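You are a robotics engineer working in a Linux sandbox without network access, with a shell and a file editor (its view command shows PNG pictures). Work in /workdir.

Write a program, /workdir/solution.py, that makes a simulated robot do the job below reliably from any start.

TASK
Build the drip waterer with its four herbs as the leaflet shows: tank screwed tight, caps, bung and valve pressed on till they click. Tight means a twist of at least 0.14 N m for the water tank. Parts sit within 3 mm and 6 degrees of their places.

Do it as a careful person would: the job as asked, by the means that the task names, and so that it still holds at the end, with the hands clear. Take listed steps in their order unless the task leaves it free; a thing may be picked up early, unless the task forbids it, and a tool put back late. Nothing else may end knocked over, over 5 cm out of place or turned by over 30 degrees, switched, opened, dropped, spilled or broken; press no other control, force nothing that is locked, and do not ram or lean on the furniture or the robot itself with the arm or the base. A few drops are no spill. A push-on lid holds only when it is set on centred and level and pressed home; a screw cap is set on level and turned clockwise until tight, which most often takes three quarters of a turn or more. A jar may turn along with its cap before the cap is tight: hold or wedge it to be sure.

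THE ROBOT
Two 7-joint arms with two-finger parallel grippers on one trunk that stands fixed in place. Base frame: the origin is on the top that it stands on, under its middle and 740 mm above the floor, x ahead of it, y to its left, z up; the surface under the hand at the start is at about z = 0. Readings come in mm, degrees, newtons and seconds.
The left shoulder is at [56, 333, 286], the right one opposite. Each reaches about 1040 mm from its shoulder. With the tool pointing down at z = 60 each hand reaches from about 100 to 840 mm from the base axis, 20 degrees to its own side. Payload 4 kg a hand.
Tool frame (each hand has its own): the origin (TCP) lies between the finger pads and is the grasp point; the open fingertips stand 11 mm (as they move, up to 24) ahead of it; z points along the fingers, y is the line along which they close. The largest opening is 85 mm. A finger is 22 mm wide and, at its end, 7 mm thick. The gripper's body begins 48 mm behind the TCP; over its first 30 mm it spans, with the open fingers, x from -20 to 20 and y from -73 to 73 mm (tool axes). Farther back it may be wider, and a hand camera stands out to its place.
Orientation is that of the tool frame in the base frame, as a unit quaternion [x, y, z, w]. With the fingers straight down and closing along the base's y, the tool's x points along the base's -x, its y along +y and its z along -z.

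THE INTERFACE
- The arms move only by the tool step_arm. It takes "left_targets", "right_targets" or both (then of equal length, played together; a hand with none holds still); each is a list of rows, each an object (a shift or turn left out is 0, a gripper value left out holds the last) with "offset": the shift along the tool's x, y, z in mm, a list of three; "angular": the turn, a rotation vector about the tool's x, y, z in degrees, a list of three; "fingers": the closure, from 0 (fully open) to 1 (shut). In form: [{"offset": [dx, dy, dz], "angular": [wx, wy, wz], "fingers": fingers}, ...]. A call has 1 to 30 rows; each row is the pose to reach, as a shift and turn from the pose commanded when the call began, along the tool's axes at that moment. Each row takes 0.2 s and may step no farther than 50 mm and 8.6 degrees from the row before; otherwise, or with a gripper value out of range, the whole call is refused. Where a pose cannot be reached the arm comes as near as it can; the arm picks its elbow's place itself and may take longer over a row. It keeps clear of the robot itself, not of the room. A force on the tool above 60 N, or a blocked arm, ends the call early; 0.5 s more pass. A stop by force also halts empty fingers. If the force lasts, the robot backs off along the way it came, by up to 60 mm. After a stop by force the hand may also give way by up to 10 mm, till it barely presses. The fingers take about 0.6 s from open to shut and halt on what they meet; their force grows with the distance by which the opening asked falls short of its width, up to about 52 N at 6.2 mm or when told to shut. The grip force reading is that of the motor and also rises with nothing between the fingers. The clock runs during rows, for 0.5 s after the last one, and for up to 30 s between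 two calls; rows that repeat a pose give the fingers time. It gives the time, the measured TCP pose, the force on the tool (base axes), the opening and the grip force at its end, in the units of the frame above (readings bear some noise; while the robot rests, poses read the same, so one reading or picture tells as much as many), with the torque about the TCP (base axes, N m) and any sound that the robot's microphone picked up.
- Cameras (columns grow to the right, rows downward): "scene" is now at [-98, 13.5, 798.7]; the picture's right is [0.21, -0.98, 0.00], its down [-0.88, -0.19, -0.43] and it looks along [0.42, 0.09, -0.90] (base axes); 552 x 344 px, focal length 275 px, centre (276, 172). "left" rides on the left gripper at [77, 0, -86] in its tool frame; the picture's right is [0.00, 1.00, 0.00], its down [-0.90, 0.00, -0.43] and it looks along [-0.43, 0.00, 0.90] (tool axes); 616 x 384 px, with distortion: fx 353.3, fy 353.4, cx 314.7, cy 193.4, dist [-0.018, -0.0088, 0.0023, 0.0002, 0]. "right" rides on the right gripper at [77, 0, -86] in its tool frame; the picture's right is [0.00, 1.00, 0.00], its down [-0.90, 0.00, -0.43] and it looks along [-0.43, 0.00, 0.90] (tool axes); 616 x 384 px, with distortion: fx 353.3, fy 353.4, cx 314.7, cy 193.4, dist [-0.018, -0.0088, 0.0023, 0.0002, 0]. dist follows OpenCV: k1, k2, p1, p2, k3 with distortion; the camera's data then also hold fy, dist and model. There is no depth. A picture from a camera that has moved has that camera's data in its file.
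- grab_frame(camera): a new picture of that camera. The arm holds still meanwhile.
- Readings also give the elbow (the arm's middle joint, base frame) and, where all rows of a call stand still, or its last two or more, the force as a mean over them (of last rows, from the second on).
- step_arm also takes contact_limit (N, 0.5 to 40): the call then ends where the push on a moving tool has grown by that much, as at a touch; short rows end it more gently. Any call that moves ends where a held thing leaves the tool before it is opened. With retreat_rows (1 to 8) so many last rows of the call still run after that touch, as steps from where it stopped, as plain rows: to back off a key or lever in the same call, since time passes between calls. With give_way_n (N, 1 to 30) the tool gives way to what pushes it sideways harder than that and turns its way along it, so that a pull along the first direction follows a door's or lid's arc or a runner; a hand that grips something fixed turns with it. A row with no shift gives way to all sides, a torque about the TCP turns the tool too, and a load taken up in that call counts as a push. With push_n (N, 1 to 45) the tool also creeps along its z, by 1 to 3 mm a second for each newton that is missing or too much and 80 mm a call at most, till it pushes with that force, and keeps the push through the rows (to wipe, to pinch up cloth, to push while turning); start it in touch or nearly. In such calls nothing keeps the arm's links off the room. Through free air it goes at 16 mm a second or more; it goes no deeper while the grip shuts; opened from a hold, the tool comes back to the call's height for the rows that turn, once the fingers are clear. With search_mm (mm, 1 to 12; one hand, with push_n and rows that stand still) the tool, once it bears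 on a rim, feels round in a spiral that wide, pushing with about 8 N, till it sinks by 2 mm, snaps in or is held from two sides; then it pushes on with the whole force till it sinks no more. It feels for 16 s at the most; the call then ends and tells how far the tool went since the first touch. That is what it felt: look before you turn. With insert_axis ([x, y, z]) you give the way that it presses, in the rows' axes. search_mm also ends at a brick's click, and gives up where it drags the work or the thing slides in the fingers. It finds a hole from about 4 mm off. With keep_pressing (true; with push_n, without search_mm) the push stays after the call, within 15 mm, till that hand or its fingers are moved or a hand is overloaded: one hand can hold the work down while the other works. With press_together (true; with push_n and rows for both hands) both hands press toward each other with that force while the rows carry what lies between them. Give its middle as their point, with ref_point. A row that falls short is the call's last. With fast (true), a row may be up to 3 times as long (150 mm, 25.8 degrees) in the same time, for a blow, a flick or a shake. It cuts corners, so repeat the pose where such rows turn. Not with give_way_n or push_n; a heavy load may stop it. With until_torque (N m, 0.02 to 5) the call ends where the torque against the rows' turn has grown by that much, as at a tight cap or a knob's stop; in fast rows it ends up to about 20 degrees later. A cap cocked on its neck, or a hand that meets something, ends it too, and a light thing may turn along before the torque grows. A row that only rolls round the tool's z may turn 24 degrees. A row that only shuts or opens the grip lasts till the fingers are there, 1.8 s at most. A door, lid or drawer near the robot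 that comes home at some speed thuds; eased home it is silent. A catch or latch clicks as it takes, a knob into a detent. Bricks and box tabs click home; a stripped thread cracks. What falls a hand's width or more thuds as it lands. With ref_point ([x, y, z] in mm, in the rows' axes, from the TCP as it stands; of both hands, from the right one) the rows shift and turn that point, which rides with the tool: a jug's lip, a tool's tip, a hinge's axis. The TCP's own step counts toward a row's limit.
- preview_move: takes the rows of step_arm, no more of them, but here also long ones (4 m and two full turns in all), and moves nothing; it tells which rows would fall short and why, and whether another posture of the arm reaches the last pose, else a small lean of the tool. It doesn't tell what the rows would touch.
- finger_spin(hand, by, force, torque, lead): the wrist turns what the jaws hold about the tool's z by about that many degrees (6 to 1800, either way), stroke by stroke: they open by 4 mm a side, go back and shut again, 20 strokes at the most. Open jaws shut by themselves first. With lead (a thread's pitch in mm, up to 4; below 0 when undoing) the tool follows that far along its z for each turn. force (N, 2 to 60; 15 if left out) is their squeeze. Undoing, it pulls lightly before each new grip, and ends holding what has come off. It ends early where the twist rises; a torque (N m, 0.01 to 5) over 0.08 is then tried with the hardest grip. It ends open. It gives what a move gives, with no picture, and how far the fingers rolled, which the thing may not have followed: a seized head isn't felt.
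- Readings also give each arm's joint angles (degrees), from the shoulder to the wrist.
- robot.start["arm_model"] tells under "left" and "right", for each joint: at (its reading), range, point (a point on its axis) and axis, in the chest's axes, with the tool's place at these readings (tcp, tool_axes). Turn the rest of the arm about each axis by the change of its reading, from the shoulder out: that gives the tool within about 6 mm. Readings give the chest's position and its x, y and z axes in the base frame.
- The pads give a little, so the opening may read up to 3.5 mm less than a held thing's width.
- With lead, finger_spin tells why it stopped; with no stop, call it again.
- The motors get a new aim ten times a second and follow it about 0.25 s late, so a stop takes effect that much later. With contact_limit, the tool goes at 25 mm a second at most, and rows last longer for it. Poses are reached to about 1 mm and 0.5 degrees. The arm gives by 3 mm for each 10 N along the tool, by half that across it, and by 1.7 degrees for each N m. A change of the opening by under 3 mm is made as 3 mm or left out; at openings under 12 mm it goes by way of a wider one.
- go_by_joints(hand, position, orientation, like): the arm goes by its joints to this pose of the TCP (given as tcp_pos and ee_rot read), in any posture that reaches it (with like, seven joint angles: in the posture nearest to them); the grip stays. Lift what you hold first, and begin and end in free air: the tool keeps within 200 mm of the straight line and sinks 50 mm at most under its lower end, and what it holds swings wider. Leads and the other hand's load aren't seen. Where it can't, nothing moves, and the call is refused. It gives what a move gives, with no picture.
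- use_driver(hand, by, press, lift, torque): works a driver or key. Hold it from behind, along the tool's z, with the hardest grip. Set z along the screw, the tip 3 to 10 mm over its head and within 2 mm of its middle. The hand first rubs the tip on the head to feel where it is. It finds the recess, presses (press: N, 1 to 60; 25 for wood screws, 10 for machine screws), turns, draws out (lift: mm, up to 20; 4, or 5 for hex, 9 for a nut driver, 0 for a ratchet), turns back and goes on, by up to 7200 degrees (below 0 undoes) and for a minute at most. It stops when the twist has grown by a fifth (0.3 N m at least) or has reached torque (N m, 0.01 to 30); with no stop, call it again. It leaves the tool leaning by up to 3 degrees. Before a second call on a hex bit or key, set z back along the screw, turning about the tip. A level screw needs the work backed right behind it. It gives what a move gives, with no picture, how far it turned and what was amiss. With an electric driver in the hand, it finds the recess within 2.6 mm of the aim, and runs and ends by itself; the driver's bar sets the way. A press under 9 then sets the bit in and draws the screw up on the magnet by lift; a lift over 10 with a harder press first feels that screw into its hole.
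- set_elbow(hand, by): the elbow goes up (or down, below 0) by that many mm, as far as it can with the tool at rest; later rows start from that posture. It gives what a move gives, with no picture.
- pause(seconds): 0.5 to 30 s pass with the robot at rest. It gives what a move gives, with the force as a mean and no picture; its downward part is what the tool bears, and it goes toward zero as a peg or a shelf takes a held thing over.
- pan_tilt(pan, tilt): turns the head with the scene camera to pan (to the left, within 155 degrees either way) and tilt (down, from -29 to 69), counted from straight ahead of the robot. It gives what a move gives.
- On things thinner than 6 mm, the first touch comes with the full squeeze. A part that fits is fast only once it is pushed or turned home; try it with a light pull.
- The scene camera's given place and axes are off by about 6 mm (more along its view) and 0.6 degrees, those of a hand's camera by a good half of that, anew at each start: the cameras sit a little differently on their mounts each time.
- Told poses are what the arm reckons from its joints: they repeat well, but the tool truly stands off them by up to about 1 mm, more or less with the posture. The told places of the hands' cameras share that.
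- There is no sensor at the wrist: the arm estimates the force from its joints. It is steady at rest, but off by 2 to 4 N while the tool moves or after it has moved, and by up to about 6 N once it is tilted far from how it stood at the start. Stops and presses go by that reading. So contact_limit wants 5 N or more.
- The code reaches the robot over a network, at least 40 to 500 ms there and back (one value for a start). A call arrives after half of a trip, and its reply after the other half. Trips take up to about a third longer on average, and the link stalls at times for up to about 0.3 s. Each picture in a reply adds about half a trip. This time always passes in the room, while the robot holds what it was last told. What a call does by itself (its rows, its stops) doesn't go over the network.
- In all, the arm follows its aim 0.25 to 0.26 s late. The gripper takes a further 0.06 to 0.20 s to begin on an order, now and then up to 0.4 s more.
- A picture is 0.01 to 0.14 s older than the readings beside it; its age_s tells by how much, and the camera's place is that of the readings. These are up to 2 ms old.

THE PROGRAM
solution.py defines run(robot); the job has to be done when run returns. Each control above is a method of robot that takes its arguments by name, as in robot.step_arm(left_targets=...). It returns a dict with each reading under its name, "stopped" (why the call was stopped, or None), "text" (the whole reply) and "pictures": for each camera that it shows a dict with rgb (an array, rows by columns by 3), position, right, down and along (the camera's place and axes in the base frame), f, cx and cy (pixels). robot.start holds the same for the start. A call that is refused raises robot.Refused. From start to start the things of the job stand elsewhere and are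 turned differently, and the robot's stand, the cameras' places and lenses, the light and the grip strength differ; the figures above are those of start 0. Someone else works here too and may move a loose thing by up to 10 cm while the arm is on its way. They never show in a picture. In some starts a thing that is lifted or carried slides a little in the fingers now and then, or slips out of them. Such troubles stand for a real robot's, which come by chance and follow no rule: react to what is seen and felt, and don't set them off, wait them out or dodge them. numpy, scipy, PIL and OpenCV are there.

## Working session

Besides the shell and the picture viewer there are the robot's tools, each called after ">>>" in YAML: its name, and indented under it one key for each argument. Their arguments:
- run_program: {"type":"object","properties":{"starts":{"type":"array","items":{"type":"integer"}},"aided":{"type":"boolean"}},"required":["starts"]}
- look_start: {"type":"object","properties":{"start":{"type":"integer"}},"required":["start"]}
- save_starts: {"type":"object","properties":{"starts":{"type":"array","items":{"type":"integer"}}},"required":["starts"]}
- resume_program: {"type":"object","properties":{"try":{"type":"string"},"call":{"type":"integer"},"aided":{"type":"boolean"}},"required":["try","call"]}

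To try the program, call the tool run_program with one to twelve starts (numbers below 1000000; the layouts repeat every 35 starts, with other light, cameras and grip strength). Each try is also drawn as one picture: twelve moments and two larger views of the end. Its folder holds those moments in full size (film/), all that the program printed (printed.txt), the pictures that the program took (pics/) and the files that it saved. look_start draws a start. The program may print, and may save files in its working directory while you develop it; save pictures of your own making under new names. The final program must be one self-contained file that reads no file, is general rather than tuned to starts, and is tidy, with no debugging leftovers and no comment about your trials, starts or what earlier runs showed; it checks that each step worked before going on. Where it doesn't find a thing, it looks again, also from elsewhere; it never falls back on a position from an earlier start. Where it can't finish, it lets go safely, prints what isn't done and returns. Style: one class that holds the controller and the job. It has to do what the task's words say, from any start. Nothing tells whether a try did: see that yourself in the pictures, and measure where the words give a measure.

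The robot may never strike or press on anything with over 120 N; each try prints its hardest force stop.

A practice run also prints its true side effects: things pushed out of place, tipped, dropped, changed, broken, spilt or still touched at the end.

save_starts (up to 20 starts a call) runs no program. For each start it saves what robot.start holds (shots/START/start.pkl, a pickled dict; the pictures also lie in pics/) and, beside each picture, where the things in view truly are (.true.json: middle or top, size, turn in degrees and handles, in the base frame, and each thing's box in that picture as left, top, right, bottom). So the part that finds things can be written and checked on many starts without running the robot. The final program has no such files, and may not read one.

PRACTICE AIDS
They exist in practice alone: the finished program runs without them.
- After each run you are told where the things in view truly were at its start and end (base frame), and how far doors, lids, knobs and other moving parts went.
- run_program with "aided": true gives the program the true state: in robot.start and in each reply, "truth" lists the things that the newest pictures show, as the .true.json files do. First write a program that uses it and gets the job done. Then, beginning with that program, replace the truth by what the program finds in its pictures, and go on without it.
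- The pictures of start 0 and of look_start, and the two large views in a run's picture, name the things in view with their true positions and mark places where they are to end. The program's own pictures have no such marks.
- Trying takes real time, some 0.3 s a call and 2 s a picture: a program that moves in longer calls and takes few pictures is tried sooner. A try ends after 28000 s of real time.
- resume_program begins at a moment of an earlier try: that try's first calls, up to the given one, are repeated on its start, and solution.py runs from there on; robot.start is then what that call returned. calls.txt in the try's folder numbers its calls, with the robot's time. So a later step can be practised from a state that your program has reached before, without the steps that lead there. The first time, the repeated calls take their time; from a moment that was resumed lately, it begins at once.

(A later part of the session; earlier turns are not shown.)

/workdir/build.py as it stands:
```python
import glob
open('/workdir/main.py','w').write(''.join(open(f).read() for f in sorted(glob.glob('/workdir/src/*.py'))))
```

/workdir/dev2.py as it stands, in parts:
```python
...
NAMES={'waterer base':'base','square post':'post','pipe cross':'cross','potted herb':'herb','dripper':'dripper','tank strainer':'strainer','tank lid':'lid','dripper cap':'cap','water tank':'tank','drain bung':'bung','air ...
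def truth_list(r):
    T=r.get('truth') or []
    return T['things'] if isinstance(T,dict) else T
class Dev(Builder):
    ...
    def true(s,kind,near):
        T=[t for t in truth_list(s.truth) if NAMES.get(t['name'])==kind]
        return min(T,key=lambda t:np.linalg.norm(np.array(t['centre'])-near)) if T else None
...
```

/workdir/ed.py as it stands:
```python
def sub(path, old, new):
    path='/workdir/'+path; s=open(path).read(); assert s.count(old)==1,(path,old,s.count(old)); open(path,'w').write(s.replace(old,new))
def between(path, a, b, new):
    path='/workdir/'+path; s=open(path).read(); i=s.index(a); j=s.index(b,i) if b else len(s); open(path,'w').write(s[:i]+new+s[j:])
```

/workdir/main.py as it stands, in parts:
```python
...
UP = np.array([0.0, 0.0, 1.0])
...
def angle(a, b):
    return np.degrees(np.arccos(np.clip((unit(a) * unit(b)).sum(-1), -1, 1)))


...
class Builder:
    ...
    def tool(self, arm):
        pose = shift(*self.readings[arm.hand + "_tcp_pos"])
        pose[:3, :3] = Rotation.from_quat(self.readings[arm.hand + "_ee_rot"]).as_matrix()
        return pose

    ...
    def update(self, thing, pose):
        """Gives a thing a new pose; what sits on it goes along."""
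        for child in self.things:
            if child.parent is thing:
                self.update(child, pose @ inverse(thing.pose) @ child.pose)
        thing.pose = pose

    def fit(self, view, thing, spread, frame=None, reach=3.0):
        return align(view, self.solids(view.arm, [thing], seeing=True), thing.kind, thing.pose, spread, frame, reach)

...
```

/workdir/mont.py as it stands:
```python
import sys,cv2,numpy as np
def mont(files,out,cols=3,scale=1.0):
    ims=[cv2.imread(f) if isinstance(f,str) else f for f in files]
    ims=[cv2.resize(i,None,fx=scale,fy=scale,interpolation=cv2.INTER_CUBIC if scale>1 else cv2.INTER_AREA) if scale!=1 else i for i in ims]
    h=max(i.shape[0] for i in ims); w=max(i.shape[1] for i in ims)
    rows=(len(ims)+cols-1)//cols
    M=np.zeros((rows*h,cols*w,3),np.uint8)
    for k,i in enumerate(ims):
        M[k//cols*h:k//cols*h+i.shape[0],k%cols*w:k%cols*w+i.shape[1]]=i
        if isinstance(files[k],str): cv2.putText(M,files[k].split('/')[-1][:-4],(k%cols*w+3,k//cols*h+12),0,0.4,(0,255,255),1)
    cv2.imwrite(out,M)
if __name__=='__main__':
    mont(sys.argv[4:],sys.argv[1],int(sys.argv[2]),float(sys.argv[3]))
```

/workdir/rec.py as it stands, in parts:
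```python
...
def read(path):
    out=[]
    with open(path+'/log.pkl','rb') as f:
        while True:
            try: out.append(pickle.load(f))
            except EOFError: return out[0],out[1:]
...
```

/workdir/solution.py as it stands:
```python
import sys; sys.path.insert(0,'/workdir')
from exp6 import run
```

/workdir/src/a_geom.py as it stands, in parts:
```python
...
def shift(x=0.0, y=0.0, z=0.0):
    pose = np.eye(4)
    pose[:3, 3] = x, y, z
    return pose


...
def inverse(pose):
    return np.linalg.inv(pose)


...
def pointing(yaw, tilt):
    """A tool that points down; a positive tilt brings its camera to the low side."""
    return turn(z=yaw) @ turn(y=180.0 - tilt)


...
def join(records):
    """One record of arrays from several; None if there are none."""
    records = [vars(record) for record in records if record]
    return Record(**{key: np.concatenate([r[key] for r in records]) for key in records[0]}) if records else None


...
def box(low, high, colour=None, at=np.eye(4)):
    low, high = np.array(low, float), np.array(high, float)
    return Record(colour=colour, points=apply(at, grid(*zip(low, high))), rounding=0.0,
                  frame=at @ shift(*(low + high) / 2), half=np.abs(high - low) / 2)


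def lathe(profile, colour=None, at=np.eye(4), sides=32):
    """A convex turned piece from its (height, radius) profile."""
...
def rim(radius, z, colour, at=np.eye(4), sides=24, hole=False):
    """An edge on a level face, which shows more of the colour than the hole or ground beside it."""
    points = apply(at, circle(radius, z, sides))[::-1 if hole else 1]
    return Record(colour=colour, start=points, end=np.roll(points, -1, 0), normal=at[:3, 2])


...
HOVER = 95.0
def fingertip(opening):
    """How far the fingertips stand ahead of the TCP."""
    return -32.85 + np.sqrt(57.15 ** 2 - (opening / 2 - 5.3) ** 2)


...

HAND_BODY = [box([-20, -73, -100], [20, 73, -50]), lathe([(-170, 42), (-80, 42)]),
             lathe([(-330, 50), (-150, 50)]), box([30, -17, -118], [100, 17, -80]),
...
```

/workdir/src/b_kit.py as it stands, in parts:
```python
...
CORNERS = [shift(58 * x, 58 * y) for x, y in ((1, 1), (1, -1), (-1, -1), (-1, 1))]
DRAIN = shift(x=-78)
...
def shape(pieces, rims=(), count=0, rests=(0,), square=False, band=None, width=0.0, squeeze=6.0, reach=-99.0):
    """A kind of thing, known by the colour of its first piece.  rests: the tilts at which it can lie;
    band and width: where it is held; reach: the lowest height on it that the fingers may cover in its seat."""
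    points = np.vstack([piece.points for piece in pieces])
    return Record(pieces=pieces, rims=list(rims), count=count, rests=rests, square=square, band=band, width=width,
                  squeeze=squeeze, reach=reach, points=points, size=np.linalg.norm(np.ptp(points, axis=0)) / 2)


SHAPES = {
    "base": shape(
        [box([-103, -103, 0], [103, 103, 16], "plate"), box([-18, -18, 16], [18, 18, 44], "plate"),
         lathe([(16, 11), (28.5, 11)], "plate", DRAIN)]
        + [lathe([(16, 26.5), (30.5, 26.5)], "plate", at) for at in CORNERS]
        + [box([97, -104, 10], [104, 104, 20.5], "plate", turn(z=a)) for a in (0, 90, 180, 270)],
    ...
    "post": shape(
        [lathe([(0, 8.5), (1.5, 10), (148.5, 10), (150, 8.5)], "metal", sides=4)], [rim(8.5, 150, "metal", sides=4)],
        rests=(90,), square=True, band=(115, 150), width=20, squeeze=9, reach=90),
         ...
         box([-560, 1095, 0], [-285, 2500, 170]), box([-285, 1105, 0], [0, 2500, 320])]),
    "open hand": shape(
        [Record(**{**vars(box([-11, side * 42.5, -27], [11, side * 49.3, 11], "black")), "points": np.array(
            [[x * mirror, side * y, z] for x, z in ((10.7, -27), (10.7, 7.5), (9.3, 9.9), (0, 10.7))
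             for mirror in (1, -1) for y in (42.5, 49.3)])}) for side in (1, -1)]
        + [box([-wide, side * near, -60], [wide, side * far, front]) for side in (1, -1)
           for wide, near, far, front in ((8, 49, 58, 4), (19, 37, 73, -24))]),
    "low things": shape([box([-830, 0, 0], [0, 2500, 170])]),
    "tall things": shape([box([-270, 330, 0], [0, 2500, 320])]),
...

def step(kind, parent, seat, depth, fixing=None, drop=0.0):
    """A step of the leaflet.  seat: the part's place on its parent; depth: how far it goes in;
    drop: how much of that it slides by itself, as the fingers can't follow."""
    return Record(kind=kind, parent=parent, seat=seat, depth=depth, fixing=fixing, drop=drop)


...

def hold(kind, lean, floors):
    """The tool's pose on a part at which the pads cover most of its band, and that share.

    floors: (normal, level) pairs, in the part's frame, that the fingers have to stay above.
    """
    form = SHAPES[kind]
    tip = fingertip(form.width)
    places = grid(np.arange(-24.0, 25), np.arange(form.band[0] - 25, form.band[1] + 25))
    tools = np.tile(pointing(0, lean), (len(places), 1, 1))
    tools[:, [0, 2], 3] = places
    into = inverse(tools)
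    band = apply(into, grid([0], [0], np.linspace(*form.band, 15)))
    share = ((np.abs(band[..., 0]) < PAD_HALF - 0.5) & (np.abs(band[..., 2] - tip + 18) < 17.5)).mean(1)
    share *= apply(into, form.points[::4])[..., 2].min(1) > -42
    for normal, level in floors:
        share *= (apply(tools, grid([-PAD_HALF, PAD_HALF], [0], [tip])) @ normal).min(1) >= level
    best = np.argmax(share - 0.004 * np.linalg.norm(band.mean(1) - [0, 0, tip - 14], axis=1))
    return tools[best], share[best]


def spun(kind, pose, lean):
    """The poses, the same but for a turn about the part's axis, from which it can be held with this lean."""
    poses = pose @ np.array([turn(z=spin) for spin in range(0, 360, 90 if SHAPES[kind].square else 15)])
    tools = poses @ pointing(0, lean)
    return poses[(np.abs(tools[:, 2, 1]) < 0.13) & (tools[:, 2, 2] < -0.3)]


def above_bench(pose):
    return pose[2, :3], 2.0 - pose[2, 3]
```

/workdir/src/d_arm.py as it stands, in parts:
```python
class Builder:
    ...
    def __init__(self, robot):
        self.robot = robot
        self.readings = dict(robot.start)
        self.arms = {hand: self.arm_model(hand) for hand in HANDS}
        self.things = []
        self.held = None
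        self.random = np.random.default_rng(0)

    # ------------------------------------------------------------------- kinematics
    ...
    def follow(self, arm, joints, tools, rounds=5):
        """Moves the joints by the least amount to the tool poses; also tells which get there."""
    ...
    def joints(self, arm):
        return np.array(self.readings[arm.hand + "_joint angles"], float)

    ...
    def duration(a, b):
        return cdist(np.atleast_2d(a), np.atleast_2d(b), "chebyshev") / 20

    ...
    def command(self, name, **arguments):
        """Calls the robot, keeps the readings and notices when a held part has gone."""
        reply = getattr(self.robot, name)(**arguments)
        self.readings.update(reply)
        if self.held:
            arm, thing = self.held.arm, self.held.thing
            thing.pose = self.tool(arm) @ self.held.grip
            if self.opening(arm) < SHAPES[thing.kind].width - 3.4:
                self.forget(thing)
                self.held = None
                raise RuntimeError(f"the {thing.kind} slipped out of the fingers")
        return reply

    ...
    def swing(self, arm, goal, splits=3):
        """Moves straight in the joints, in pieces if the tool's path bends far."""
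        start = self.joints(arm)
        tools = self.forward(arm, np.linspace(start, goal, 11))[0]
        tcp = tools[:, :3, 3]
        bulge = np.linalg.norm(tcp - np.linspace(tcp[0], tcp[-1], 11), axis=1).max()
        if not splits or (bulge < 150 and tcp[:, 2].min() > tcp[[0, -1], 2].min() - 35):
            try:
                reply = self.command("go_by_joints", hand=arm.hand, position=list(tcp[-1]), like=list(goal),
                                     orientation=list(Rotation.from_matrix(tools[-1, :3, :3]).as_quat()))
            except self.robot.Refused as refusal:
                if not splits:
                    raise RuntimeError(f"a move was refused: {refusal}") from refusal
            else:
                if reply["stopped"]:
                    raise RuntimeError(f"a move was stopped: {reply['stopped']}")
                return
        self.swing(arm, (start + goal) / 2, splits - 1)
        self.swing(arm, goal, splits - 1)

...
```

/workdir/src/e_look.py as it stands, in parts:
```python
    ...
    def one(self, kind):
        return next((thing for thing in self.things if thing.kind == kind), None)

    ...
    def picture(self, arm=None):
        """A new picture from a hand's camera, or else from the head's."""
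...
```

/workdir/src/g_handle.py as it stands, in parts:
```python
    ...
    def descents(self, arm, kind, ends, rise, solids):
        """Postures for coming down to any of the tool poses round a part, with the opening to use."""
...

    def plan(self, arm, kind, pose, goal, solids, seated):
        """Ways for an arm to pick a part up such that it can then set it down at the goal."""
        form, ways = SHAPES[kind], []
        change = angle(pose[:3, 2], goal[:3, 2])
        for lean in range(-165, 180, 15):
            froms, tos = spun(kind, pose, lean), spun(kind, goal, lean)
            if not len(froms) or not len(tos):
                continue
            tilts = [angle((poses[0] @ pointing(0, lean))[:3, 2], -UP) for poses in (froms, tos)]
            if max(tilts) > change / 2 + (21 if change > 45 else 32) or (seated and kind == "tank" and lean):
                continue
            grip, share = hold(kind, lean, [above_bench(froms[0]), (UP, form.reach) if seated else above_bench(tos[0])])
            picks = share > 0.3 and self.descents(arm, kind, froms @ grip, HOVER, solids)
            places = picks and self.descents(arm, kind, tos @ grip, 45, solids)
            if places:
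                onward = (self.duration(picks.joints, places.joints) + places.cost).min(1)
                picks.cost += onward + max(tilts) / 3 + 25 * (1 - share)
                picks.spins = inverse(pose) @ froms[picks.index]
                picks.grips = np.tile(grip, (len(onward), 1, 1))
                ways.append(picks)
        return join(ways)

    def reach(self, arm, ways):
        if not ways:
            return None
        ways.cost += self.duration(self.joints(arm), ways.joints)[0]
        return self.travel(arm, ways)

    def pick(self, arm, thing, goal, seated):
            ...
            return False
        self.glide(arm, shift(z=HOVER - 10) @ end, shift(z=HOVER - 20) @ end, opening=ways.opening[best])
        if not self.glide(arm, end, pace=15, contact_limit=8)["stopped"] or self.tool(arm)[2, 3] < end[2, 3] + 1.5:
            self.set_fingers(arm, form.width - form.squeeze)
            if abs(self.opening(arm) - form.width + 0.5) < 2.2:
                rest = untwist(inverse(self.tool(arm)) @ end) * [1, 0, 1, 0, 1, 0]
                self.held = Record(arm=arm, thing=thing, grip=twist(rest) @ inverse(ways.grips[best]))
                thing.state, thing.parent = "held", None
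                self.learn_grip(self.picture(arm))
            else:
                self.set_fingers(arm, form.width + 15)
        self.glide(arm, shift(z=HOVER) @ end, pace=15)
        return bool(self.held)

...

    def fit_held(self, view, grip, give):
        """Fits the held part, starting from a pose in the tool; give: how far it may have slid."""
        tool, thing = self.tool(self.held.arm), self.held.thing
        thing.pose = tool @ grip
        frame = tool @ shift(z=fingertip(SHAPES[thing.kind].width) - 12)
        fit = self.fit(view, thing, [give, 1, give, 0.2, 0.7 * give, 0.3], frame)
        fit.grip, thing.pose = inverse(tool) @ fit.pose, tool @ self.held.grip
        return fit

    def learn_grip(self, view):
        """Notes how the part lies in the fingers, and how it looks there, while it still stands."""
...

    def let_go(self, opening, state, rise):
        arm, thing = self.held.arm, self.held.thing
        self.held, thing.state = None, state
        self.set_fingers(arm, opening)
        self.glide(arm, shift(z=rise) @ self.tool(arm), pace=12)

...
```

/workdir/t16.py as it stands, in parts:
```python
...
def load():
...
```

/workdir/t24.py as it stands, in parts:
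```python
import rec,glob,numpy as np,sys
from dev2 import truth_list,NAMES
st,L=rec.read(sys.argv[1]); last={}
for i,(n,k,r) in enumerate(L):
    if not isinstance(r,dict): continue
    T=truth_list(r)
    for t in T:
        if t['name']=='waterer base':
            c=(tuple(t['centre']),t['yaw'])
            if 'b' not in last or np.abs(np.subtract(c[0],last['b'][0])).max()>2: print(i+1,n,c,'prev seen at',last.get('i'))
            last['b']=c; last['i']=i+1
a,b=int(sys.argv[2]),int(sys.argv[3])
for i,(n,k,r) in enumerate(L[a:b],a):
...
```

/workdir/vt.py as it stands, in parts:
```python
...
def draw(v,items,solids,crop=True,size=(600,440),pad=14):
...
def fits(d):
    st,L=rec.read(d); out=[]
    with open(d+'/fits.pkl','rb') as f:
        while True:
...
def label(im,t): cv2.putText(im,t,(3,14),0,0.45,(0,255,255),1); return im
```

View /workdir/runs/013_start2/film.png

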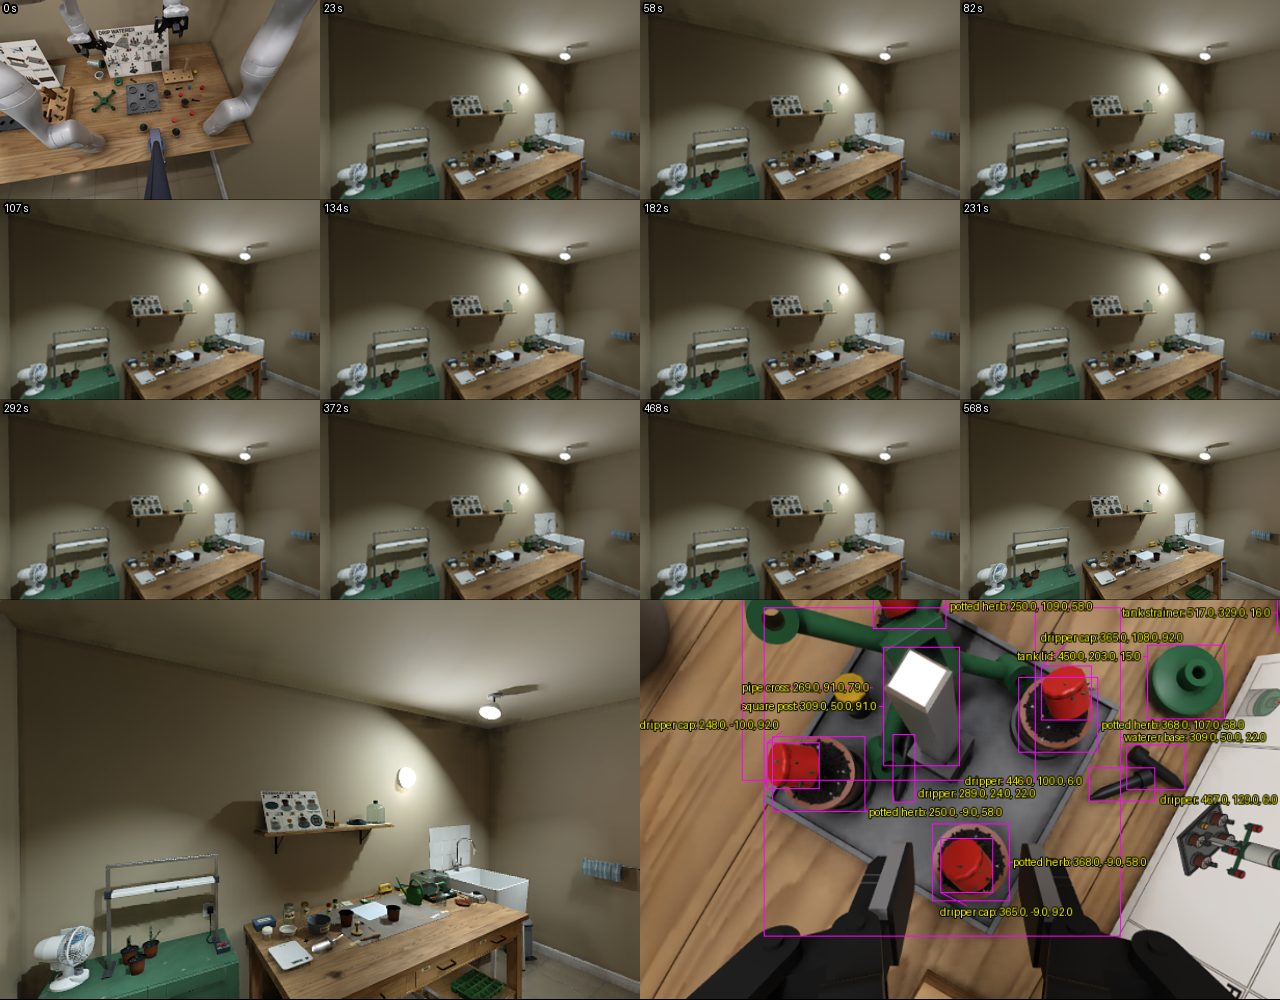

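```bash
cd /workdir; for d in runs/00[7-9]_start2 runs/01*; do [ -f $d/log.pkl ] && { o=$(python3 t24.py $d 0 0); [ $(echo "$o" | wc -l) -gt 1 ] && echo $d && echo "$o"; }; done; python3 - <<'E'
import json
for t in json.load(open('/workdir/shots/2/pics/000_scene.true.json'))['things'][:2]: print(t)
E
head -5 runs/013_start2/calls.txt; wc -l runs/01[013]_start2/calls.txt
```

```text
runs/014_start2
1 pan_tilt ((309.0, 50.0, 22.0), -90.0) prev seen at None
65 go_by_joints ((277.0, 105.0, 22.0), -90.0) prev seen at 64
{'name': 'waterer base', 'centre': [309.0, 50.0, 22.0], 'size': [210.0, 210.0, 44.0], 'yaw': -90.0, 'tilt': 0, 'foot_top_z': [0.0, 44.0], 'box': [217, 140, 278, 199]}
{'name': 'square post', 'centre': [462.0, -255.0, 79.0], 'size': [20.0, 20.0, 150.0], 'yaw': -90.0, 'tilt': 0, 'foot_top_z': [4.0, 154.0], 'box': [314, 99, 326, 125]}
1 3.1 s pan_tilt
2 3.5 s grab_frame
3 5.0 s step_arm
4 7.0 s step_arm
5 9.9 s go_by_joints
  11 runs/010_start2/calls.txt
  89 runs/011_start2/calls.txt
 259 runs/013_start2/calls.txt
 359 total
```

```bash
cd /workdir; python3 t24.py runs/014_start2 52 68 | cut -c1-170; cat > t25.py <<'E'
import rec,glob,numpy as np,sys
from dev2 import truth_list,NAMES
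# things that jumped while no hand was near
for d in sorted(glob.glob('runs/01[2-9]_*')):
    try: st,L=rec.read(d)
    except Exception: continue
    prev=None
    for i,(n,k,r) in enumerate(L):
        if not isinstance(r,dict) or 'time_s' not in r: continue
        T=truth_list(r)
        if not T: continue
        cur={}
        for t in T: cur.setdefault(t['name'],[]).append(t)
        hands=np.array([r['left_tcp_pos'],r['right_tcp_pos']])
        if prev:
            for nm in cur:
                if nm in prev and len(prev[nm])==len(cur[nm]) and nm in ('waterer base','square post','pipe cross','tank lid','tank strainer'):
                    a,b=prev[nm][0],cur[nm][0]
                    if np.linalg.norm(np.subtract(a['centre'],b['centre']))>15 and np.linalg.norm(hands-b['centre'],axis=1).min()>90: print(d,i+1,n,nm,a['centre'],b['centre'],a['yaw'],b['yaw'],hands.round().tolist())
        prev=cur
E
python3 t25.py
```

```text
1 pan_tilt ((309.0, 50.0, 22.0), -90.0) prev seen at None
65 go_by_joints ((277.0, 105.0, 22.0), -90.0) prev seen at 64
53 grab_frame
54 go_by_joints 134.5 [210.1, 589.6, 516.0] 85.1 [259.3, -445.1, 515.8] 85.1 None
55 go_by_joints 139.1 [308.9, 97.8, 276.7] 85.1 [259.3, -445.1, 515.8] 85.1 None
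56 grab_frame
57 go_by_joints 144.7 [342.7, 17.1, 206.7] 85.1 [259.2, -445.2, 515.7] 85.1 None
58 grab_frame
59 go_by_joints 152.7 [342.6, 190.9, 237.5] 85.1 [259.3, -445.1, 515.7] 85.1 None
60 grab_frame
61 go_by_joints 158.5 [342.9, 83.7, 276.8] 85.1 [259.3, -445.1, 515.7] 85.1 None
62 grab_frame
63 go_by_joints 162.1 [461.9, 102.8, 110.6] 85.1 [259.3, -445.2, 515.7] 85.1 None
64 grab_frame
65 go_by_joints 167.0 [431.6, 158.0, 93.8] 85.1 [259.3, -445.1, 515.7] 85.1 None
66 grab_frame
67 go_by_joints 172.0 [430.8, 150.4, 98.3] 85.1 [259.3, -445.1, 515.7] 85.1 None
68 grab_frame
runs/013_start2 132 step_arm pipe cross [299.0, 50.0, 177.0] [283.0, 50.0, 161.0] -1.0 0.0 [[305.0, 50.0, 266.0], [260.0, -445.0, 515.0]]
runs/013_start2 134 go_by_joints pipe cross [283.0, 50.0, 161.0] [279.0, 40.0, 144.0] 0.0 -64.0 [[276.0, -84.0, 216.0], [260.0, -445.0, 515.0]]
runs/013_start2 186 go_by_joints pipe cross [278.0, 44.0, 144.0] [278.0, 68.0, 130.0] -61.0 -23.0 [[320.0, 480.0, 516.0], [292.0, -197.0, 171.0]]
runs/013_start2 217 step_arm pipe cross [277.0, 72.0, 129.0] [269.0, 91.0, 79.0] -32.0 153.0 [[320.0, 480.0, 516.0], [248.0, 111.0, 190.0]]
runs/014_start2 65 go_by_joints waterer base [309.0, 50.0, 22.0] [277.0, 105.0, 22.0] -90.0 -90.0 [[432.0, 158.0, 94.0], [259.0, -445.0, 516.0]]
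runs/018_start0 349 step_arm pipe cross [253.0, 151.0, 170.0] [243.0, 163.0, 169.0] 174.0 173.0 [[301.0, 88.0, 180.0], [357.0, -288.0, 516.0]]
```

```bash
cd /workdir; python3 - <<'E'
import rec,numpy as np
from scipy.spatial.transform import Rotation as R
from dev2 import truth_list
st,L=rec.read('runs/014_start2')
for i in range(60,70):
    n,k,r=L[i]
    if 'time_s' in r: print(i+1,n,np.round(k['position']),r['left_tcp_pos'],R.from_quat(r['left_ee_rot']).as_matrix()[:,2].round(2),r['left_wrist_force'],r['stopped'],[(t['name'],t['centre']) for t in truth_list(r) if 'base' in t['name']])
    else: print(i+1,n,[(t['name'],t['centre']) for t in truth_list(r) if 'base' in t['name']])
E
cat runs/014_start2/solution.py; sed -n 1,40p exp3.py
```

```text
61 go_by_joints [343.  84. 277.] [342.9, 83.7, 276.8] [-0.2 -0.2 -0.9] [0.3, -0.8, 0.9] None [('waterer base', [309.0, 50.0, 22.0])]
62 grab_frame [('waterer base', [309.0, 50.0, 22.0])]
63 go_by_joints [462. 103. 111.] [461.9, 102.8, 110.6] [-0.   0.1 -1. ] [0.9, -1.0, 1.3] None [('waterer base', [309.0, 50.0, 22.0])]
64 grab_frame [('waterer base', [309.0, 50.0, 22.0])]
65 go_by_joints [432. 158.  94.] [431.6, 158.0, 93.8] [-0.  -0.6 -0.8] [-1.8, 0.5, -0.5] None [('waterer base', [277.0, 105.0, 22.0])]
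66 grab_frame [('waterer base', [277.0, 105.0, 22.0])]
67 go_by_joints [431. 151.  98.] [430.8, 150.4, 98.3] [ 0.2 -0.6 -0.8] [-2.1, 0.5, 0.8] None [('waterer base', [277.0, 105.0, 22.0])]
68 grab_frame [('waterer base', [277.0, 105.0, 22.0])]
69 go_by_joints [245.  92.  79.] [244.9, 91.7, 78.9] [-0.4 -0.1 -0.9] [1.3, 0.2, 1.2] None [('waterer base', [277.0, 105.0, 22.0])]
70 go_by_joints [398.  65. 144.] [398.3, 65.4, 144.6] [ 0.5  0.5 -0.8] [1.5, -0.8, -2.2] None [('waterer base', [277.0, 105.0, 22.0])]
import sys; sys.path.insert(0,'/workdir')
from exp3 import run
from aided import *
class X(Aided):
    def viewpoints(s,arm,target,distances,leans=(0,20,38)): return Aided.viewpoints(s,arm,target,distances,s.leans)
def run(robot):
    b=X(Rec(robot)); b.leans=(0,20,38); b.setup(); out=[]; base=b.one('base')
    for a in b.arms.values():
        todo=[]
        for k in ('bung','tank','strainer','lid','herb'):
            T=[t for t in b.things if t.kind==k]
            if not T: continue
            t=min(T,key=lambda t:np.linalg.norm(t.pose[:3,3]-base.pose[:3,3]))
            if (t.pose[1,3]>50)==(a.hand=='left'): todo.append(t)
        if not todo: continue
        b.clear_way(a); b.leans=(0,20,38); b.calibrate(a)
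        for t in todo:
            tools=[]
            for leans in ((20,),(40,),(55,),(55,68),(68,)):
                b.leans=leans; c=middle(t.kind,t.pose)
                try: v=b.look_at(c,(165,200) if t.kind not in('post','cross','tank') else (210,250),[a],tools)
                except RuntimeError as e: print(e); continue
                if v: tools.append(b.tool(a)); b.fit(v,t,[1,1,0,0,0,0])
            print(t.kind,a.hand,len(tools))
```

```bash
cd /workdir; for s in 0 2 5; do grep -A14 "^== 0 " runs/018_start$s/log.txt | grep -E "left|heard|install" | cut -c1-150; done; grep -hE "^==|  left|pushed|searched" runs/018_start0/log.txt | sed -n 6,34p | cut -c1-110; grep -h -A8 "^== 7" runs/018_start5/log.txt | head -12 | cut -c1-150;  grep -h -A8 "^== 7" runs/018_start2/log.txt | head -12 | cut -c1-150
```

```text
    left 7.7 | t 248.1 right [165.7, 173.9, 62.4] F [-0.8, 0.4, 0.5] M [0.14, 0.13, -0.12] o 24.1
    left 7.8 | t 252.4 right [165.7, 173.8, 62.5] F [-1.0, 0.0, 1.3] M [0.12, -0.01, -0.14] o 24.1
   [90] stopped in row 4 (left hand): the force on the tool changed by as much as was asked; the commanded pose now lies on the row's line, as far alo
    left 8.1 | t 235.5 left [227.3, 51.3, 64.8] F [-1.7, 0.8, -1.9] M [0.05, -0.16, 0.02] o 24.0
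   [94] stopped in row 6 (left hand): the force on the tool changed by as much as was asked; the commanded pose now lies on the row's line, as far alo
    left 4.5 | t 241.2 left [227.4, 51.2, 64.4] F [1.0, 0.0, -1.2] M [0.08, 0.09, -0.02] o 24.0
    pressed 15, left 1.9 | t 243.3 left [227.4, 51.2, 61.8] F [2.6, 0.5, 14.8] M [0.08, 0.11, 0.06] o 24.0
   [96] heard: snap
    left 6.5 | t 259.4 right [234.7, -149.0, 63.0] F [-0.3, -0.9, -1.7] M [0.24, -0.08, -0.19] o 24.0
    pressed 15, left 4.8 | t 261.6 right [235.0, -148.8, 61.3] F [-0.3, -2.9, 14.1] M [0.21, 0.17, -0.17] o 24.0
   [96] heard: snap
    pressed 30, left -0.5 | t 263.9 right [234.9, -148.8, 56.0] F [-0.7, -3.5, 28.4] M [0.02, 0.2, -0.14] o 24.0
    pressed 45, left -4.0 | t 266.2 right [235.4, -148.9, 52.5] F [-1.2, -3.5, 39.7] M [-0.11, 0.27, -0.03] o 24.0
  [100] install bung sup 0.97 n 39 ch [ 0.1  0.1 -1.3 -0.   1.   0. ] at [ 231.4 -150.3   29.7] err None None
    left 0.0 | t 290.2 right [309.0, 213.2, 65.9] F [1.1, -0.4, 3.5] M [0.09, 0.41, -0.18] o 49.3
== 2 herb call 130 t 293.1 cpu 39
    left 0.1 | t 318.2 right [294.4, 96.5, 64.0] F [-1.2, -1.3, 5.3] M [0.18, -0.05, -0.12] o 49.6
== 3 herb call 146 t 321.2 cpu 43
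    left 0.0 | t 349.6 right [177.6, 112.9, 65.6] F [-0.4, -0.8, 4.2] M [0.04, 0.13, -0.07] o 49.3
== 4 herb call 164 t 352.7 cpu 46
    left -0.1 | t 380.2 right [196.5, 226.9, 64.4] F [-2.6, -2.4, 5.7] M [-0.04, -0.32, -0.26] o 49.3
== 5 post call 181 t 384.0 cpu 49
    left 28.1 | t 409.5 right [241.8, 159.7, 185.9] F [-0.1, -1.0, 1.6] M [0.16, 0.17, -0.08] o 20.1
    left 28.1 | t 413.6 right [242.1, 159.4, 185.9] F [0.8, -0.8, 1.4] M [0.02, 0.32, -0.02] o 20.1
    searched, left -0.2 | t 424.0 right [243.7, 164.2, 157.6] F [0.3, -1.7, 1.0] M [0.16, 0.25, -0.24] o 20.1
== 6 cross call 203 t 427.1 cpu 52
    left -0.4 | t 454.7 right [245.2, 162.2, 188.0] F [-1.2, -1.5, 3.3] M [0.17, -0.27, -0.27] o 38.1
== 7 dripper call 220 t 457.9 cpu 56
    left 10.4 | t 489.0 right [325.0, 197.5, 205.5] F [-2.0, -0.9, 2.8] M [-0.04, -0.47, -0.62] o 14.3
== 8 dripper call 237 t 492.1 cpu 59
    left 10.5 | t 520.6 right [283.8, 78.4, 209.4] F [-0.1, 0.7, 2.3] M [-0.13, 0.06, -0.13] o 14.3
== 9 dripper call 254 t 523.9 cpu 62
    left 10.0 | t 572.2 right [194.2, 101.3, 206.2] F [-2.2, -1.7, 3.3] M [-0.12, -0.58, -0.75] o 14.3
== 10 dripper call 277 t 575.4 cpu 64
    left 10.8 | t 643.6 left [206.7, 244.2, 205.5] F [1.1, -0.2, -0.4] M [0.23, 0.17, -0.01] o 15.0
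== 11 cap call 312 t 646.7 cpu 69
    left 10.8 | t 677.0 left [306.9, 210.2, 211.7] F [0.3, -0.6, 0.3] M [0.2, -0.05, -0.03] o 24.5
== 12 cap call 331 t 687.0 cpu 73
    left -2.2 | t 720.4 left [293.9, 95.2, 206.2] F [-0.4, -0.5, -0.8] M [-0.1, 0.08, 0.08] o 24.8
== 13 cap call 351 t 730.2 cpu 77
    left -0.1 | t 757.9 left [174.1, 103.7, 214.1] F [-0.9, -1.2, 2.0] M [0.02, 0.17, 0.17] o 24.8
== 14 cap call 371 t 767.6 cpu 80
    left -0.4 | t 793.2 left [194.7, 226.7, 204.4] F [-1.2, -0.3, -1.4] M [-0.05, 0.04, 0.07] o 24.5
== 7 dripper call 196 t 482.4 cpu 57
the dripper is out of reach
== 7 dripper call 201 t 507.7 cpu 88
the dripper is out of reach
== 7 dripper call 201 t 507.7 cpu 109
the dripper is out of reach
== 7 dripper call 201 t 507.7 cpu 128
the dripper is out of reach
== 7 dripper call 201 t 507.7 cpu 149
the dripper is out of reach
== 7 dripper call 207 t 470.4 cpu 66
  [210] confirm dripper sup 1.00 n 61 ch [ 0.3 -0.   0.   0.   0.  -0.6] at [ 240.5 -286.     6.2] err [0.5 0.  0.2] (160.0, 86)
  [214] learn_grip dripper sup 0.77 n 79 ch [-0.8 -0.4  0.   0.   0.   0. ] at [ 240.  -286.5    6.2] err [ 0.  -0.5  0.2] (158.0, 85)
  [218] fit_held dripper sup 0.99 n 79 ch [-0.6  0.7  0.6 -0.1 -0.3  0.6] at [248.6 -10.  229.7] err [-2.4 -1.  -0.3] (-88.0, 2)
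  [218] held dripper slide [ 0.  0. -0. -0. -0. -0.] err [ 0.2  0.5 -0.8] 2
  [218] locate cross sup 0.00 n 0 ch [0. 0. 0. 0. 0. 0.] at [309.   50.2 169. ] err [0.  0.2 0. ] (1.0, 0)
the base wasn't found
== 7 dripper call 229 t 523.8 cpu 72
  [231] fit_held dripper sup 0.95 n 79 ch [-0.3  0.6  0.5  0.1 -0.2 -0.6] at [250.  -11.3 229.8] err [-1.  -2.3 -0.2] (-44.0, 1)
  [231] held dripper slide [ 0.  0. -0. -0. -0. -0.] err [ 0.1  0.2 -0.4] 1
  [231] locate cross sup 0.00 n 0 ch [0. 0. 0. 0. 0. 0.] at [309.   50.2 169. ] err [0.  0.2 0. ] (1.0, 0)
the base wasn't found
```

```bash
cd /workdir; python3 build.py; cat > t26.py <<'E'
from vt import *
import sys
F=fits('runs/018_start2'); F0=fits('runs/018_start0')
ims=[]
for f in [f for f in F if f.who=='locate' and f.n in(218,231)]+[f for f in F0 if f.who=='locate' and 225<f.n<312][:4]:
    ims.append(label(draw(f.view,[(f.kind,f.pose)],f.solids,crop=False,size=(500,320)),f'{f.n} {f.fit.support:.2f} {f.fit.count} tilt {angle(f.tool[:3,2],-UP):.0f}'))
cv2.imwrite('tmp/a.png',np.vstack([np.hstack(ims[:3]),np.hstack(ims[3:6])]))
E
python3 t26.py
```

```text
(no output)
```

View /workdir/tmp/a.png

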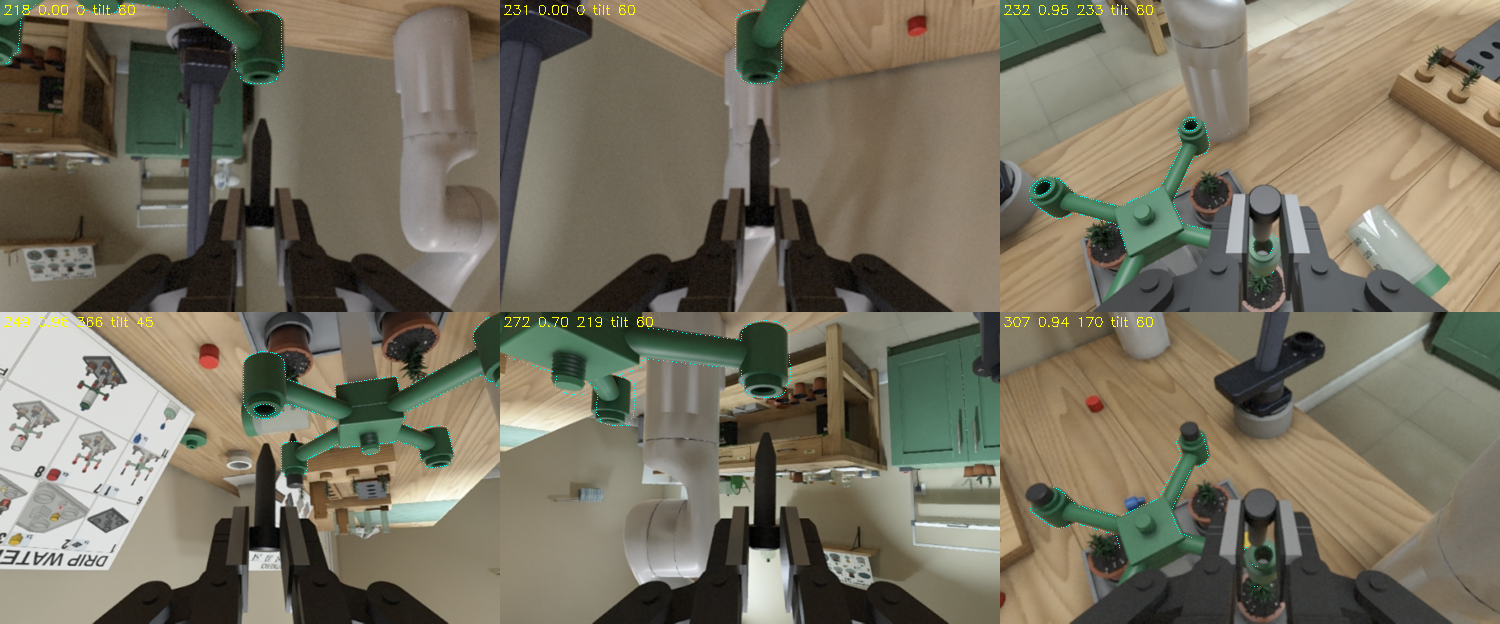

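```bash
cd /workdir; sed -n '/^== 0/,/^== 1/p' runs/018_start0/log.txt | cut -c1-330 | tail -16; grep -h "install" runs/018_start[05]/log.txt | cut -c1-100; grep -B1 -A1 "searched" runs/018_start0/log.txt | tail -3 | cut -c1-300
```

```text
   [104] stopped in row 5 (right hand): the force on the tool changed by as much as was asked; the commanded pose now lies on the row's line, as far along as the tool got
    left 7.7 | t 248.1 right [165.7, 173.9, 62.4] F [-0.8, 0.4, 0.5] M [0.14, 0.13, -0.12] o 24.1
  [106] fit_held bung sup 1.00 n 47 ch [-0.2  0.1 -0.2  0.   0.  -0. ] at [165.2 172.   44.5] err None None
  [106] held bung slide [ 0.  0. -0.  0.  0. -0.] err None None
  [106] locate base sup 0.94 n 576 ch [-0.1  0.   0.   0.   0.  -0. ] at [242.8 162.9  22. ] err [-0.2 -0.1  0. ] (-98.0, 0)
   [108] stopped in row 5 (right hand): the force on the tool changed by as much as was asked; the commanded pose now lies on the row's line, as far along as the tool got
    left 7.8 | t 252.4 right [165.7, 173.8, 62.5] F [-1.0, 0.0, 1.3] M [0.12, -0.01, -0.14] o 24.1
   [109] the right tool went since the first touch: [-0.9, -3.8, -1.1]
   [109] stopped in row 6 (right hand): it sank and bears again, or is held from two sides; the commanded pose is now the measured one
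    searched, left 6.4 | t 259.4 right [164.4, 169.9, 61.1] F [-0.5, -0.5, 0.4] M [0.21, 0.04, -0.05] o 23.5
    pressed 15, left 5.7 | t 261.2 right [164.6, 170.6, 60.4] F [-0.5, -5.6, 15.7] M [0.09, 0.09, -0.11] o 23.5
    pressed 30, left 4.8 | t 263.1 right [164.4, 170.3, 59.5] F [-0.5, -10.3, 30.6] M [-0.08, 0.07, -0.11] o 23.5
   [112] heard: snap
    pressed 45, left -6.2 | t 265.0 right [165.3, 174.0, 48.4] F [2.7, -5.8, 39.4] M [0.21, 0.38, -0.06] o 23.5
  [115] install bung sup 1.00 n 41 ch [-0.   0.5  0.1  0.1 -0.1  0. ] at [165.6 174.5  31.1] err None None
== 1 herb call 115 t 268.7 cpu 36
  [115] install bung sup 1.00 n 41 ch [-0.   0.5  0.1  0.1 -0.1  0. ] at [165.6 174.5  31.1] err Non
  [130] install herb sup 0.92 n 126 ch [ 0.4 -0.7 -0.6  0.8 -0.3  0. ] at [309.3 211.8  56.9] err [ 
  [146] install herb sup 0.92 n 118 ch [-0.8 -0.  -0.7  0.1 -0.1  0. ] at [292.7  96.8  56.8] err [-
  [164] install herb sup 0.91 n 124 ch [-0.3 -1.9 -0.6  0.9 -0.   0. ] at [177.2 111.3  56.9] err [ 
  [181] install herb sup 0.90 n 181 ch [ 1.2  0.  -0.1  0.2 -0.2  0. ] at [194.2 227.9  57.4] err [ 
  [203] install post sup 0.50 n 132 ch [-0.2  1.3 -3.9  2.9 -0.5  0.1] at [243.  164.1  87.1] err [-
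  [220] install cross sup 0.86 n 341 ch [ 0.5 -0.9  1.3  0.2 -0.1 -0.2] at [243.1 161.4 170.3] err [
  [237] install dripper sup 0.96 n 25 ch [ 1.  -0.8  3.9  0.1  0.8  0. ] at [309.4 209.9 171.6] err 
  [254] install dripper sup 0.92 n 25 ch [-0.4  0.3 -1.8 -0.1 -0.1  0. ] at [291.4  96.8 165.9] err 
  [277] install dripper sup 0.96 n 27 ch [-0.5  0.9 -1.3  1.  -0.2  0. ] at [177.2 114.6 166.4] err 
  [312] install dripper sup 0.84 n 25 ch [0.  1.9 6.1 0.1 1.1 0. ] at [193.4 230.2 173.8] err [-0.6 
  [331] install cap sup 0.11 n 63 ch [ 4.4 -2.7  3.7  0.3 -0.1  0. ] at [313.8 207.3 192.5] err [ 22
  [351] install cap sup 1.00 n 58 ch [ 0.1  1.8 -2.4  0.4 -0.4  0. ] at [290.7  97.3 186.4] err [ -0
  [371] install cap sup 0.06 n 47 ch [-0.2  0.1  0.2 -0.  -0.3  0. ] at [177.3 112.4 189. ] err None
  [391] install cap sup 1.00 n 45 ch [-0.4  1.9 -3.   0.   0.   0. ] at [190.9 228.5 185.8] err None
  [100] install bung sup 0.97 n 39 ch [ 0.1  0.1 -1.3 -0.   1.   0. ] at [ 231.4 -150.3   29.7] err 
  [117] install herb sup 0.96 n 123 ch [-0.6 -0.4 -1.3  0.5  0.3  0. ] at [366.4 -92.3  56.2] err [-
  [132] install herb sup 0.93 n 127 ch [ 1.   0.  -0.8  0.3 -0.   0. ] at [ 367.7 -207.7   56.7] err
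  [148] install herb sup 0.93 n 115 ch [-1.5 -0.7 -1.2  0.1  0.1  0. ] at [ 249.5 -208.6   56.3] err
  [164] install herb sup 0.89 n 116 ch [-1.7 -0.6 -0.9 -0.2  0.3  0. ] at [249.5 -92.6  56.6] err [-
  [180] install post sup 0.44 n 135 ch [-0.5  0.3 -3.3  0.1 -0.1  0.1] at [ 308.  -150.2   87.7] err
  [196] install cross sup 0.89 n 360 ch [ 0.8 -0.   0.5  0.2 -0.2 -0.1] at [ 308.7 -150.5  169.5] er
   [200] stopped in row 6 (right hand): it sank and bears again, or is held from two sides; the commanded pose is now the measured one
    searched, left -0.2 | t 424.0 right [243.7, 164.2, 157.6] F [0.3, -1.7, 1.0] M [0.16, 0.25, -0.24] o 20.1
  [203] install post sup 0.50 n 132 ch [-0.2  1.3 -3.9  2.9 -0.5  0.1] at [243.  164.1  87.1] err [-0.   1.1 -3.9] (-8.0, 0)
```

```bash
cd /workdir; cat > e1.py <<'E'
from ed import *
# kit
between('src/b_kit.py','def step(','def hold(','''def step(kind, parent, seat, depth, entry, fixing=None, drop=0.0):
    """A step of the leaflet.  seat: the part's place on its parent; depth: how far it goes in; entry: the way
    that is left when it is surely in; drop: how far it slides by itself, as the fingers can't follow."""
    return Record(kind=kind, parent=parent, seat=seat, depth=depth, entry=entry, fixing=fixing, drop=drop)


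STEPS = ([step("bung", "base", DRAIN @ shift(z=18.5), 10, 7.5, "press")]
         + [step("herb", "base", at @ shift(z=16), 14.5, 10) for at in CORNERS]
         + [step("post", "base", shift(z=16), 28, 23), step("cross", "post", shift(z=132), 18, 13)]
         + [step("dripper", "cross", at @ shift(z=-6.3), 42, 26, drop=12) for at in CORNERS]
         + [step("cap", "cross", at @ shift(z=30.8), 15, 5, "press") for at in CORNERS]
         + [step("tank", "cross", shift(z=30), 12, 10, "screw"), step("strainer", "tank", shift(z=84), 16, 11),
            step("lid", "strainer", shift(z=25), 6, 3.5), step("valve", "lid", shift(z=20), 10, 7.5, "press")])


''')
sub('src/b_kit.py','(tools[:, 2, 2] < -0.3)]','(tools[:, 2, 2] < 0.1)]')
sub('src/b_kit.py','[lathe([(0, 8.5), (1.5, 10), (148.5, 10), (150, 8.5)], "metal", sides=4)], [rim(8.5, 150, "metal", sides=4)]','[lathe([(0, 8.4), (2, 10), (148, 10), (150, 8.4)], "metal", sides=4)], [rim(8.4, 150, "metal", sides=4)]')
between('src/b_kit.py','    "open hand": shape(','    "low things"','''    "open hand": shape(
        [pad(side) for side in (1, -1)]
        + [box([-wide, side * near, -60], [wide, side * far, front]) for side in (1, -1)
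           for wide, near, far, front in ((8, 49, 58, 4), (19, 37, 73, -24))]),
''')
sub('src/a_geom.py','HAND_BODY = ','''def pad(side):
    """The pad of a fully open finger, with its rounded end."""
    piece = box([-11, side * 42.5, -27], [11, side * 49.3, 11], "black")
    piece.points = np.array([[x * mirror, side * y, z] for x, z in ((10.7, -27), (10.7, 7.5), (9.3, 9.9), (0, 10.7))
                             for mirror in (1, -1) for y in (42.5, 49.3)])
    return piece


HAND_BODY = ''')
# arm
sub('src/d_arm.py','        self.held = None\n        self.random','        self.held = None\n        self.heard = ""\n        self.random')
sub('src/d_arm.py','        self.readings.update(reply)\n','        self.readings.update(reply)\n        self.heard += reply.get("heard") or ""\n')
sub('src/d_arm.py','''                if reply["stopped"]:
                    raise RuntimeError(f"a move was stopped: {reply['stopped']}")''','''                if reply["stopped"] or np.abs(self.joints(arm) - goal).max() > 12:
                    raise RuntimeError(f"a move fell short: {reply['stopped']}")''')
sub('src/e_look.py','''        return next((thing for thing in self.things if thing.kind == kind), None)''','''        found = [thing for thing in self.things if thing.kind == kind]
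        return min(found, key=lambda thing: thing.state == "loose", default=None)''')
# handling
between('src/g_handle.py','    def plan(','    def reach(','''    def plan(self, arm, kind, pose, goal, solids, seated):
        """Ways for an arm to pick a part up such that it can then set it down at the goal."""
        form, leans, ways = SHAPES[kind], [], []
        for lean in [0] if seated and kind == "tank" else range(-165, 181, 15):
            froms, tos = spun(kind, pose, lean), spun(kind, goal, lean)
            if len(froms) and len(tos):
                tilt = max(angle((poses[0] @ pointing(0, lean))[:3, 2], -UP) for poses in (froms, tos))
                if tilt < angle(pose[:3, 2], goal[:3, 2]) + 47:
                    leans.append((tilt / 3, lean, froms, tos))
        for cost, lean, froms, tos in sorted(leans, key=lambda each: each[0]):
            if any(way.cost.min() < cost + 8 for way in ways):
                break
            grip, share = hold(kind, lean, [above_bench(froms[0]), (UP, form.reach) if seated else above_bench(tos[0])])
            picks = share > 0.3 and self.descents(arm, kind, froms @ grip, HOVER, solids)
            places = picks and self.descents(arm, kind, tos @ grip, 45, solids)
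            if places:
                onward = (self.duration(picks.joints, places.joints) + places.cost).min(1)
                picks.cost += cost + onward + 25 * (1 - share)
                picks.spins = inverse(pose) @ froms[picks.index]
                picks.grips = np.tile(grip, (len(onward), 1, 1))
                ways.append(picks)
        return join(ways)

''')
sub('src/g_handle.py','                self.learn_grip(self.picture(arm))\n','')
between('src/g_handle.py','    def fit_held(','    def let_go(','''    def fit_held(self, view, grip, spread):
        """Fits the held part, starting from a pose in the tool."""
        tool, thing = self.tool(self.held.arm), self.held.thing
        thing.pose = tool @ grip
        return self.fit(view, thing, spread, tool @ shift(z=fingertip(SHAPES[thing.kind].width) - 12))

    def measure_held(self, view):
        """Measures how the part lies in the fingers; it counts as slid only if that fits clearly better."""
        held, tool = self.held, self.tool(self.held.arm)
        stayed = self.fit_held(view, held.grip, [0.8, 0.8, 0.5, 0.3, 1, 0.3])
        slid = max((self.fit_held(view, shift(x, 0, z) @ held.grip, [3, 0.8, 3, 0.3, 2.5, 0.3])
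                    for x, z in ((0, 0), (0, 4), (0, 8), (0, -4), (4, 0), (-4, 0), (8, 0), (-8, 0))),
                   key=lambda fit: fit.support)
        best = slid if slid.support > stayed.support + 0.15 else stayed
        if best.support > 0.35:
            held.grip = inverse(tool) @ best.pose
        held.thing.pose = tool @ held.grip

''')
E
python3 e1.py; python3 build.py; sed -n 1,60p dims.py | head -70; ls -la tmp/*.pkl
```

```text
from data import *
def cost(S,kind):
    tot=0;n=0
    for v,s,pose in S:
        P,o,c=outline(v,kind,pose,s)
        if not len(P): continue
        e,w=edge_offsets(v,project(v,apply(pose,P)),o,c,2.5)
        tot+=(w*np.log1p((e/0.6)**2)+(1-w)*1.0).mean(); n+=1
    return tot/n
def refit(S,kind): return [(v,s,align(v,s,kind,p,[2,2,0.3,0,0,2*(SHAPES[kind].square or p[2,2]<.9)],reach=2.5).pose) for v,s,p in S]
def fitdims(kind,build,x,names,S,rounds=(0.6,0.3,0.2,0.1)):
    x=np.array(x,float); old=SHAPES[kind]; S0=S
    def setx(x):
        f=build(*x); SHAPES[kind]=Record(**{**vars(old),'pieces':f.pieces,'rims':f.rims})
    for st in rounds:
        setx(x); S=refit([(v,s,shift(z=p0[2,3]-p[2,3])@p) for (v,s,p),(_,_,p0) in zip(S,S0)],kind); c0=cost(S,kind)
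        for k in range(len(x)):
            for sg in (1,-1):
                moved=False
                for _ in range(4):
                    y=x.copy(); y[k]+=sg*st; setx(y); c=cost(S,kind)
                    if c<c0-1e-4: x,c0,moved=y,c,True
                    else: break
                if moved: break
        setx(x)
    print(kind,round(c0,3),' '.join(f'{n}={v:.1f}' for n,v in zip(names.split(),x)))
    return S
def bias(S,S0,kind):
    z=[align(v,s,kind,shift(z=p0[2,3]-p[2,3])@p,[4,4,4,0,0,0],reach=2.5) for (v,s,p),(_,_,p0) in zip(S,S0)]
    print('   z bias',np.array([f.change[2] for f in z]).round(1),'sup',np.array([f.support for f in z]).round(1))
def heldset(runs):
    H={}
    for d in runs:
        V={v.n:v for v in pictures(d)}; seen=set()
        for r in fits(d):
            if r.who=='learn_grip': grip=inverse(r.tool)@r.pose; H.setdefault(r.kind+'@grasp',[]).append((V[r.n],r.pose))
            if r.who=='fit_held' and r.n not in seen and r.spread[0]<1: seen.add(r.n); H.setdefault(r.kind,[]).append((V[r.n],r.tool@grip))
    return H
if __name__=='__main__':
    pickle.dump(heldset(sorted(glob.glob('runs/018_*'))),open('tmp/held.pkl','wb'))
    D=pickle.load(open('tmp/bench.pkl','rb')); H=pickle.load(open('tmp/held.pkl','rb')); ims=[]
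    for kind in('cap','bung','dripper','valve'):
        A=sorted(D[kind],key=lambda x:np.linalg.norm(x[0].camera[:3,3]-x[1][:3,3]))
        for v,p in A[:(5 if kind=='valve' else 2)]+H.get(kind,[])[:3]:
            f=align(v,hs(v),kind,p,[2,2,0,0,0,0]); ims.append(label(draw(v,[(kind,f.pose)],hs(v),size=(320,300)),f'{v.run[-10:]} {v.n} {f.support:.2f}'))
    mont(ims,'tmp/a.png',5)
-rw-r--r-- 1 agent agent 579369988 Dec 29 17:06 tmp/bench.pkl
-rw-r--r-- 1 agent agent 391930686 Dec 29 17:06 tmp/held.pkl
```

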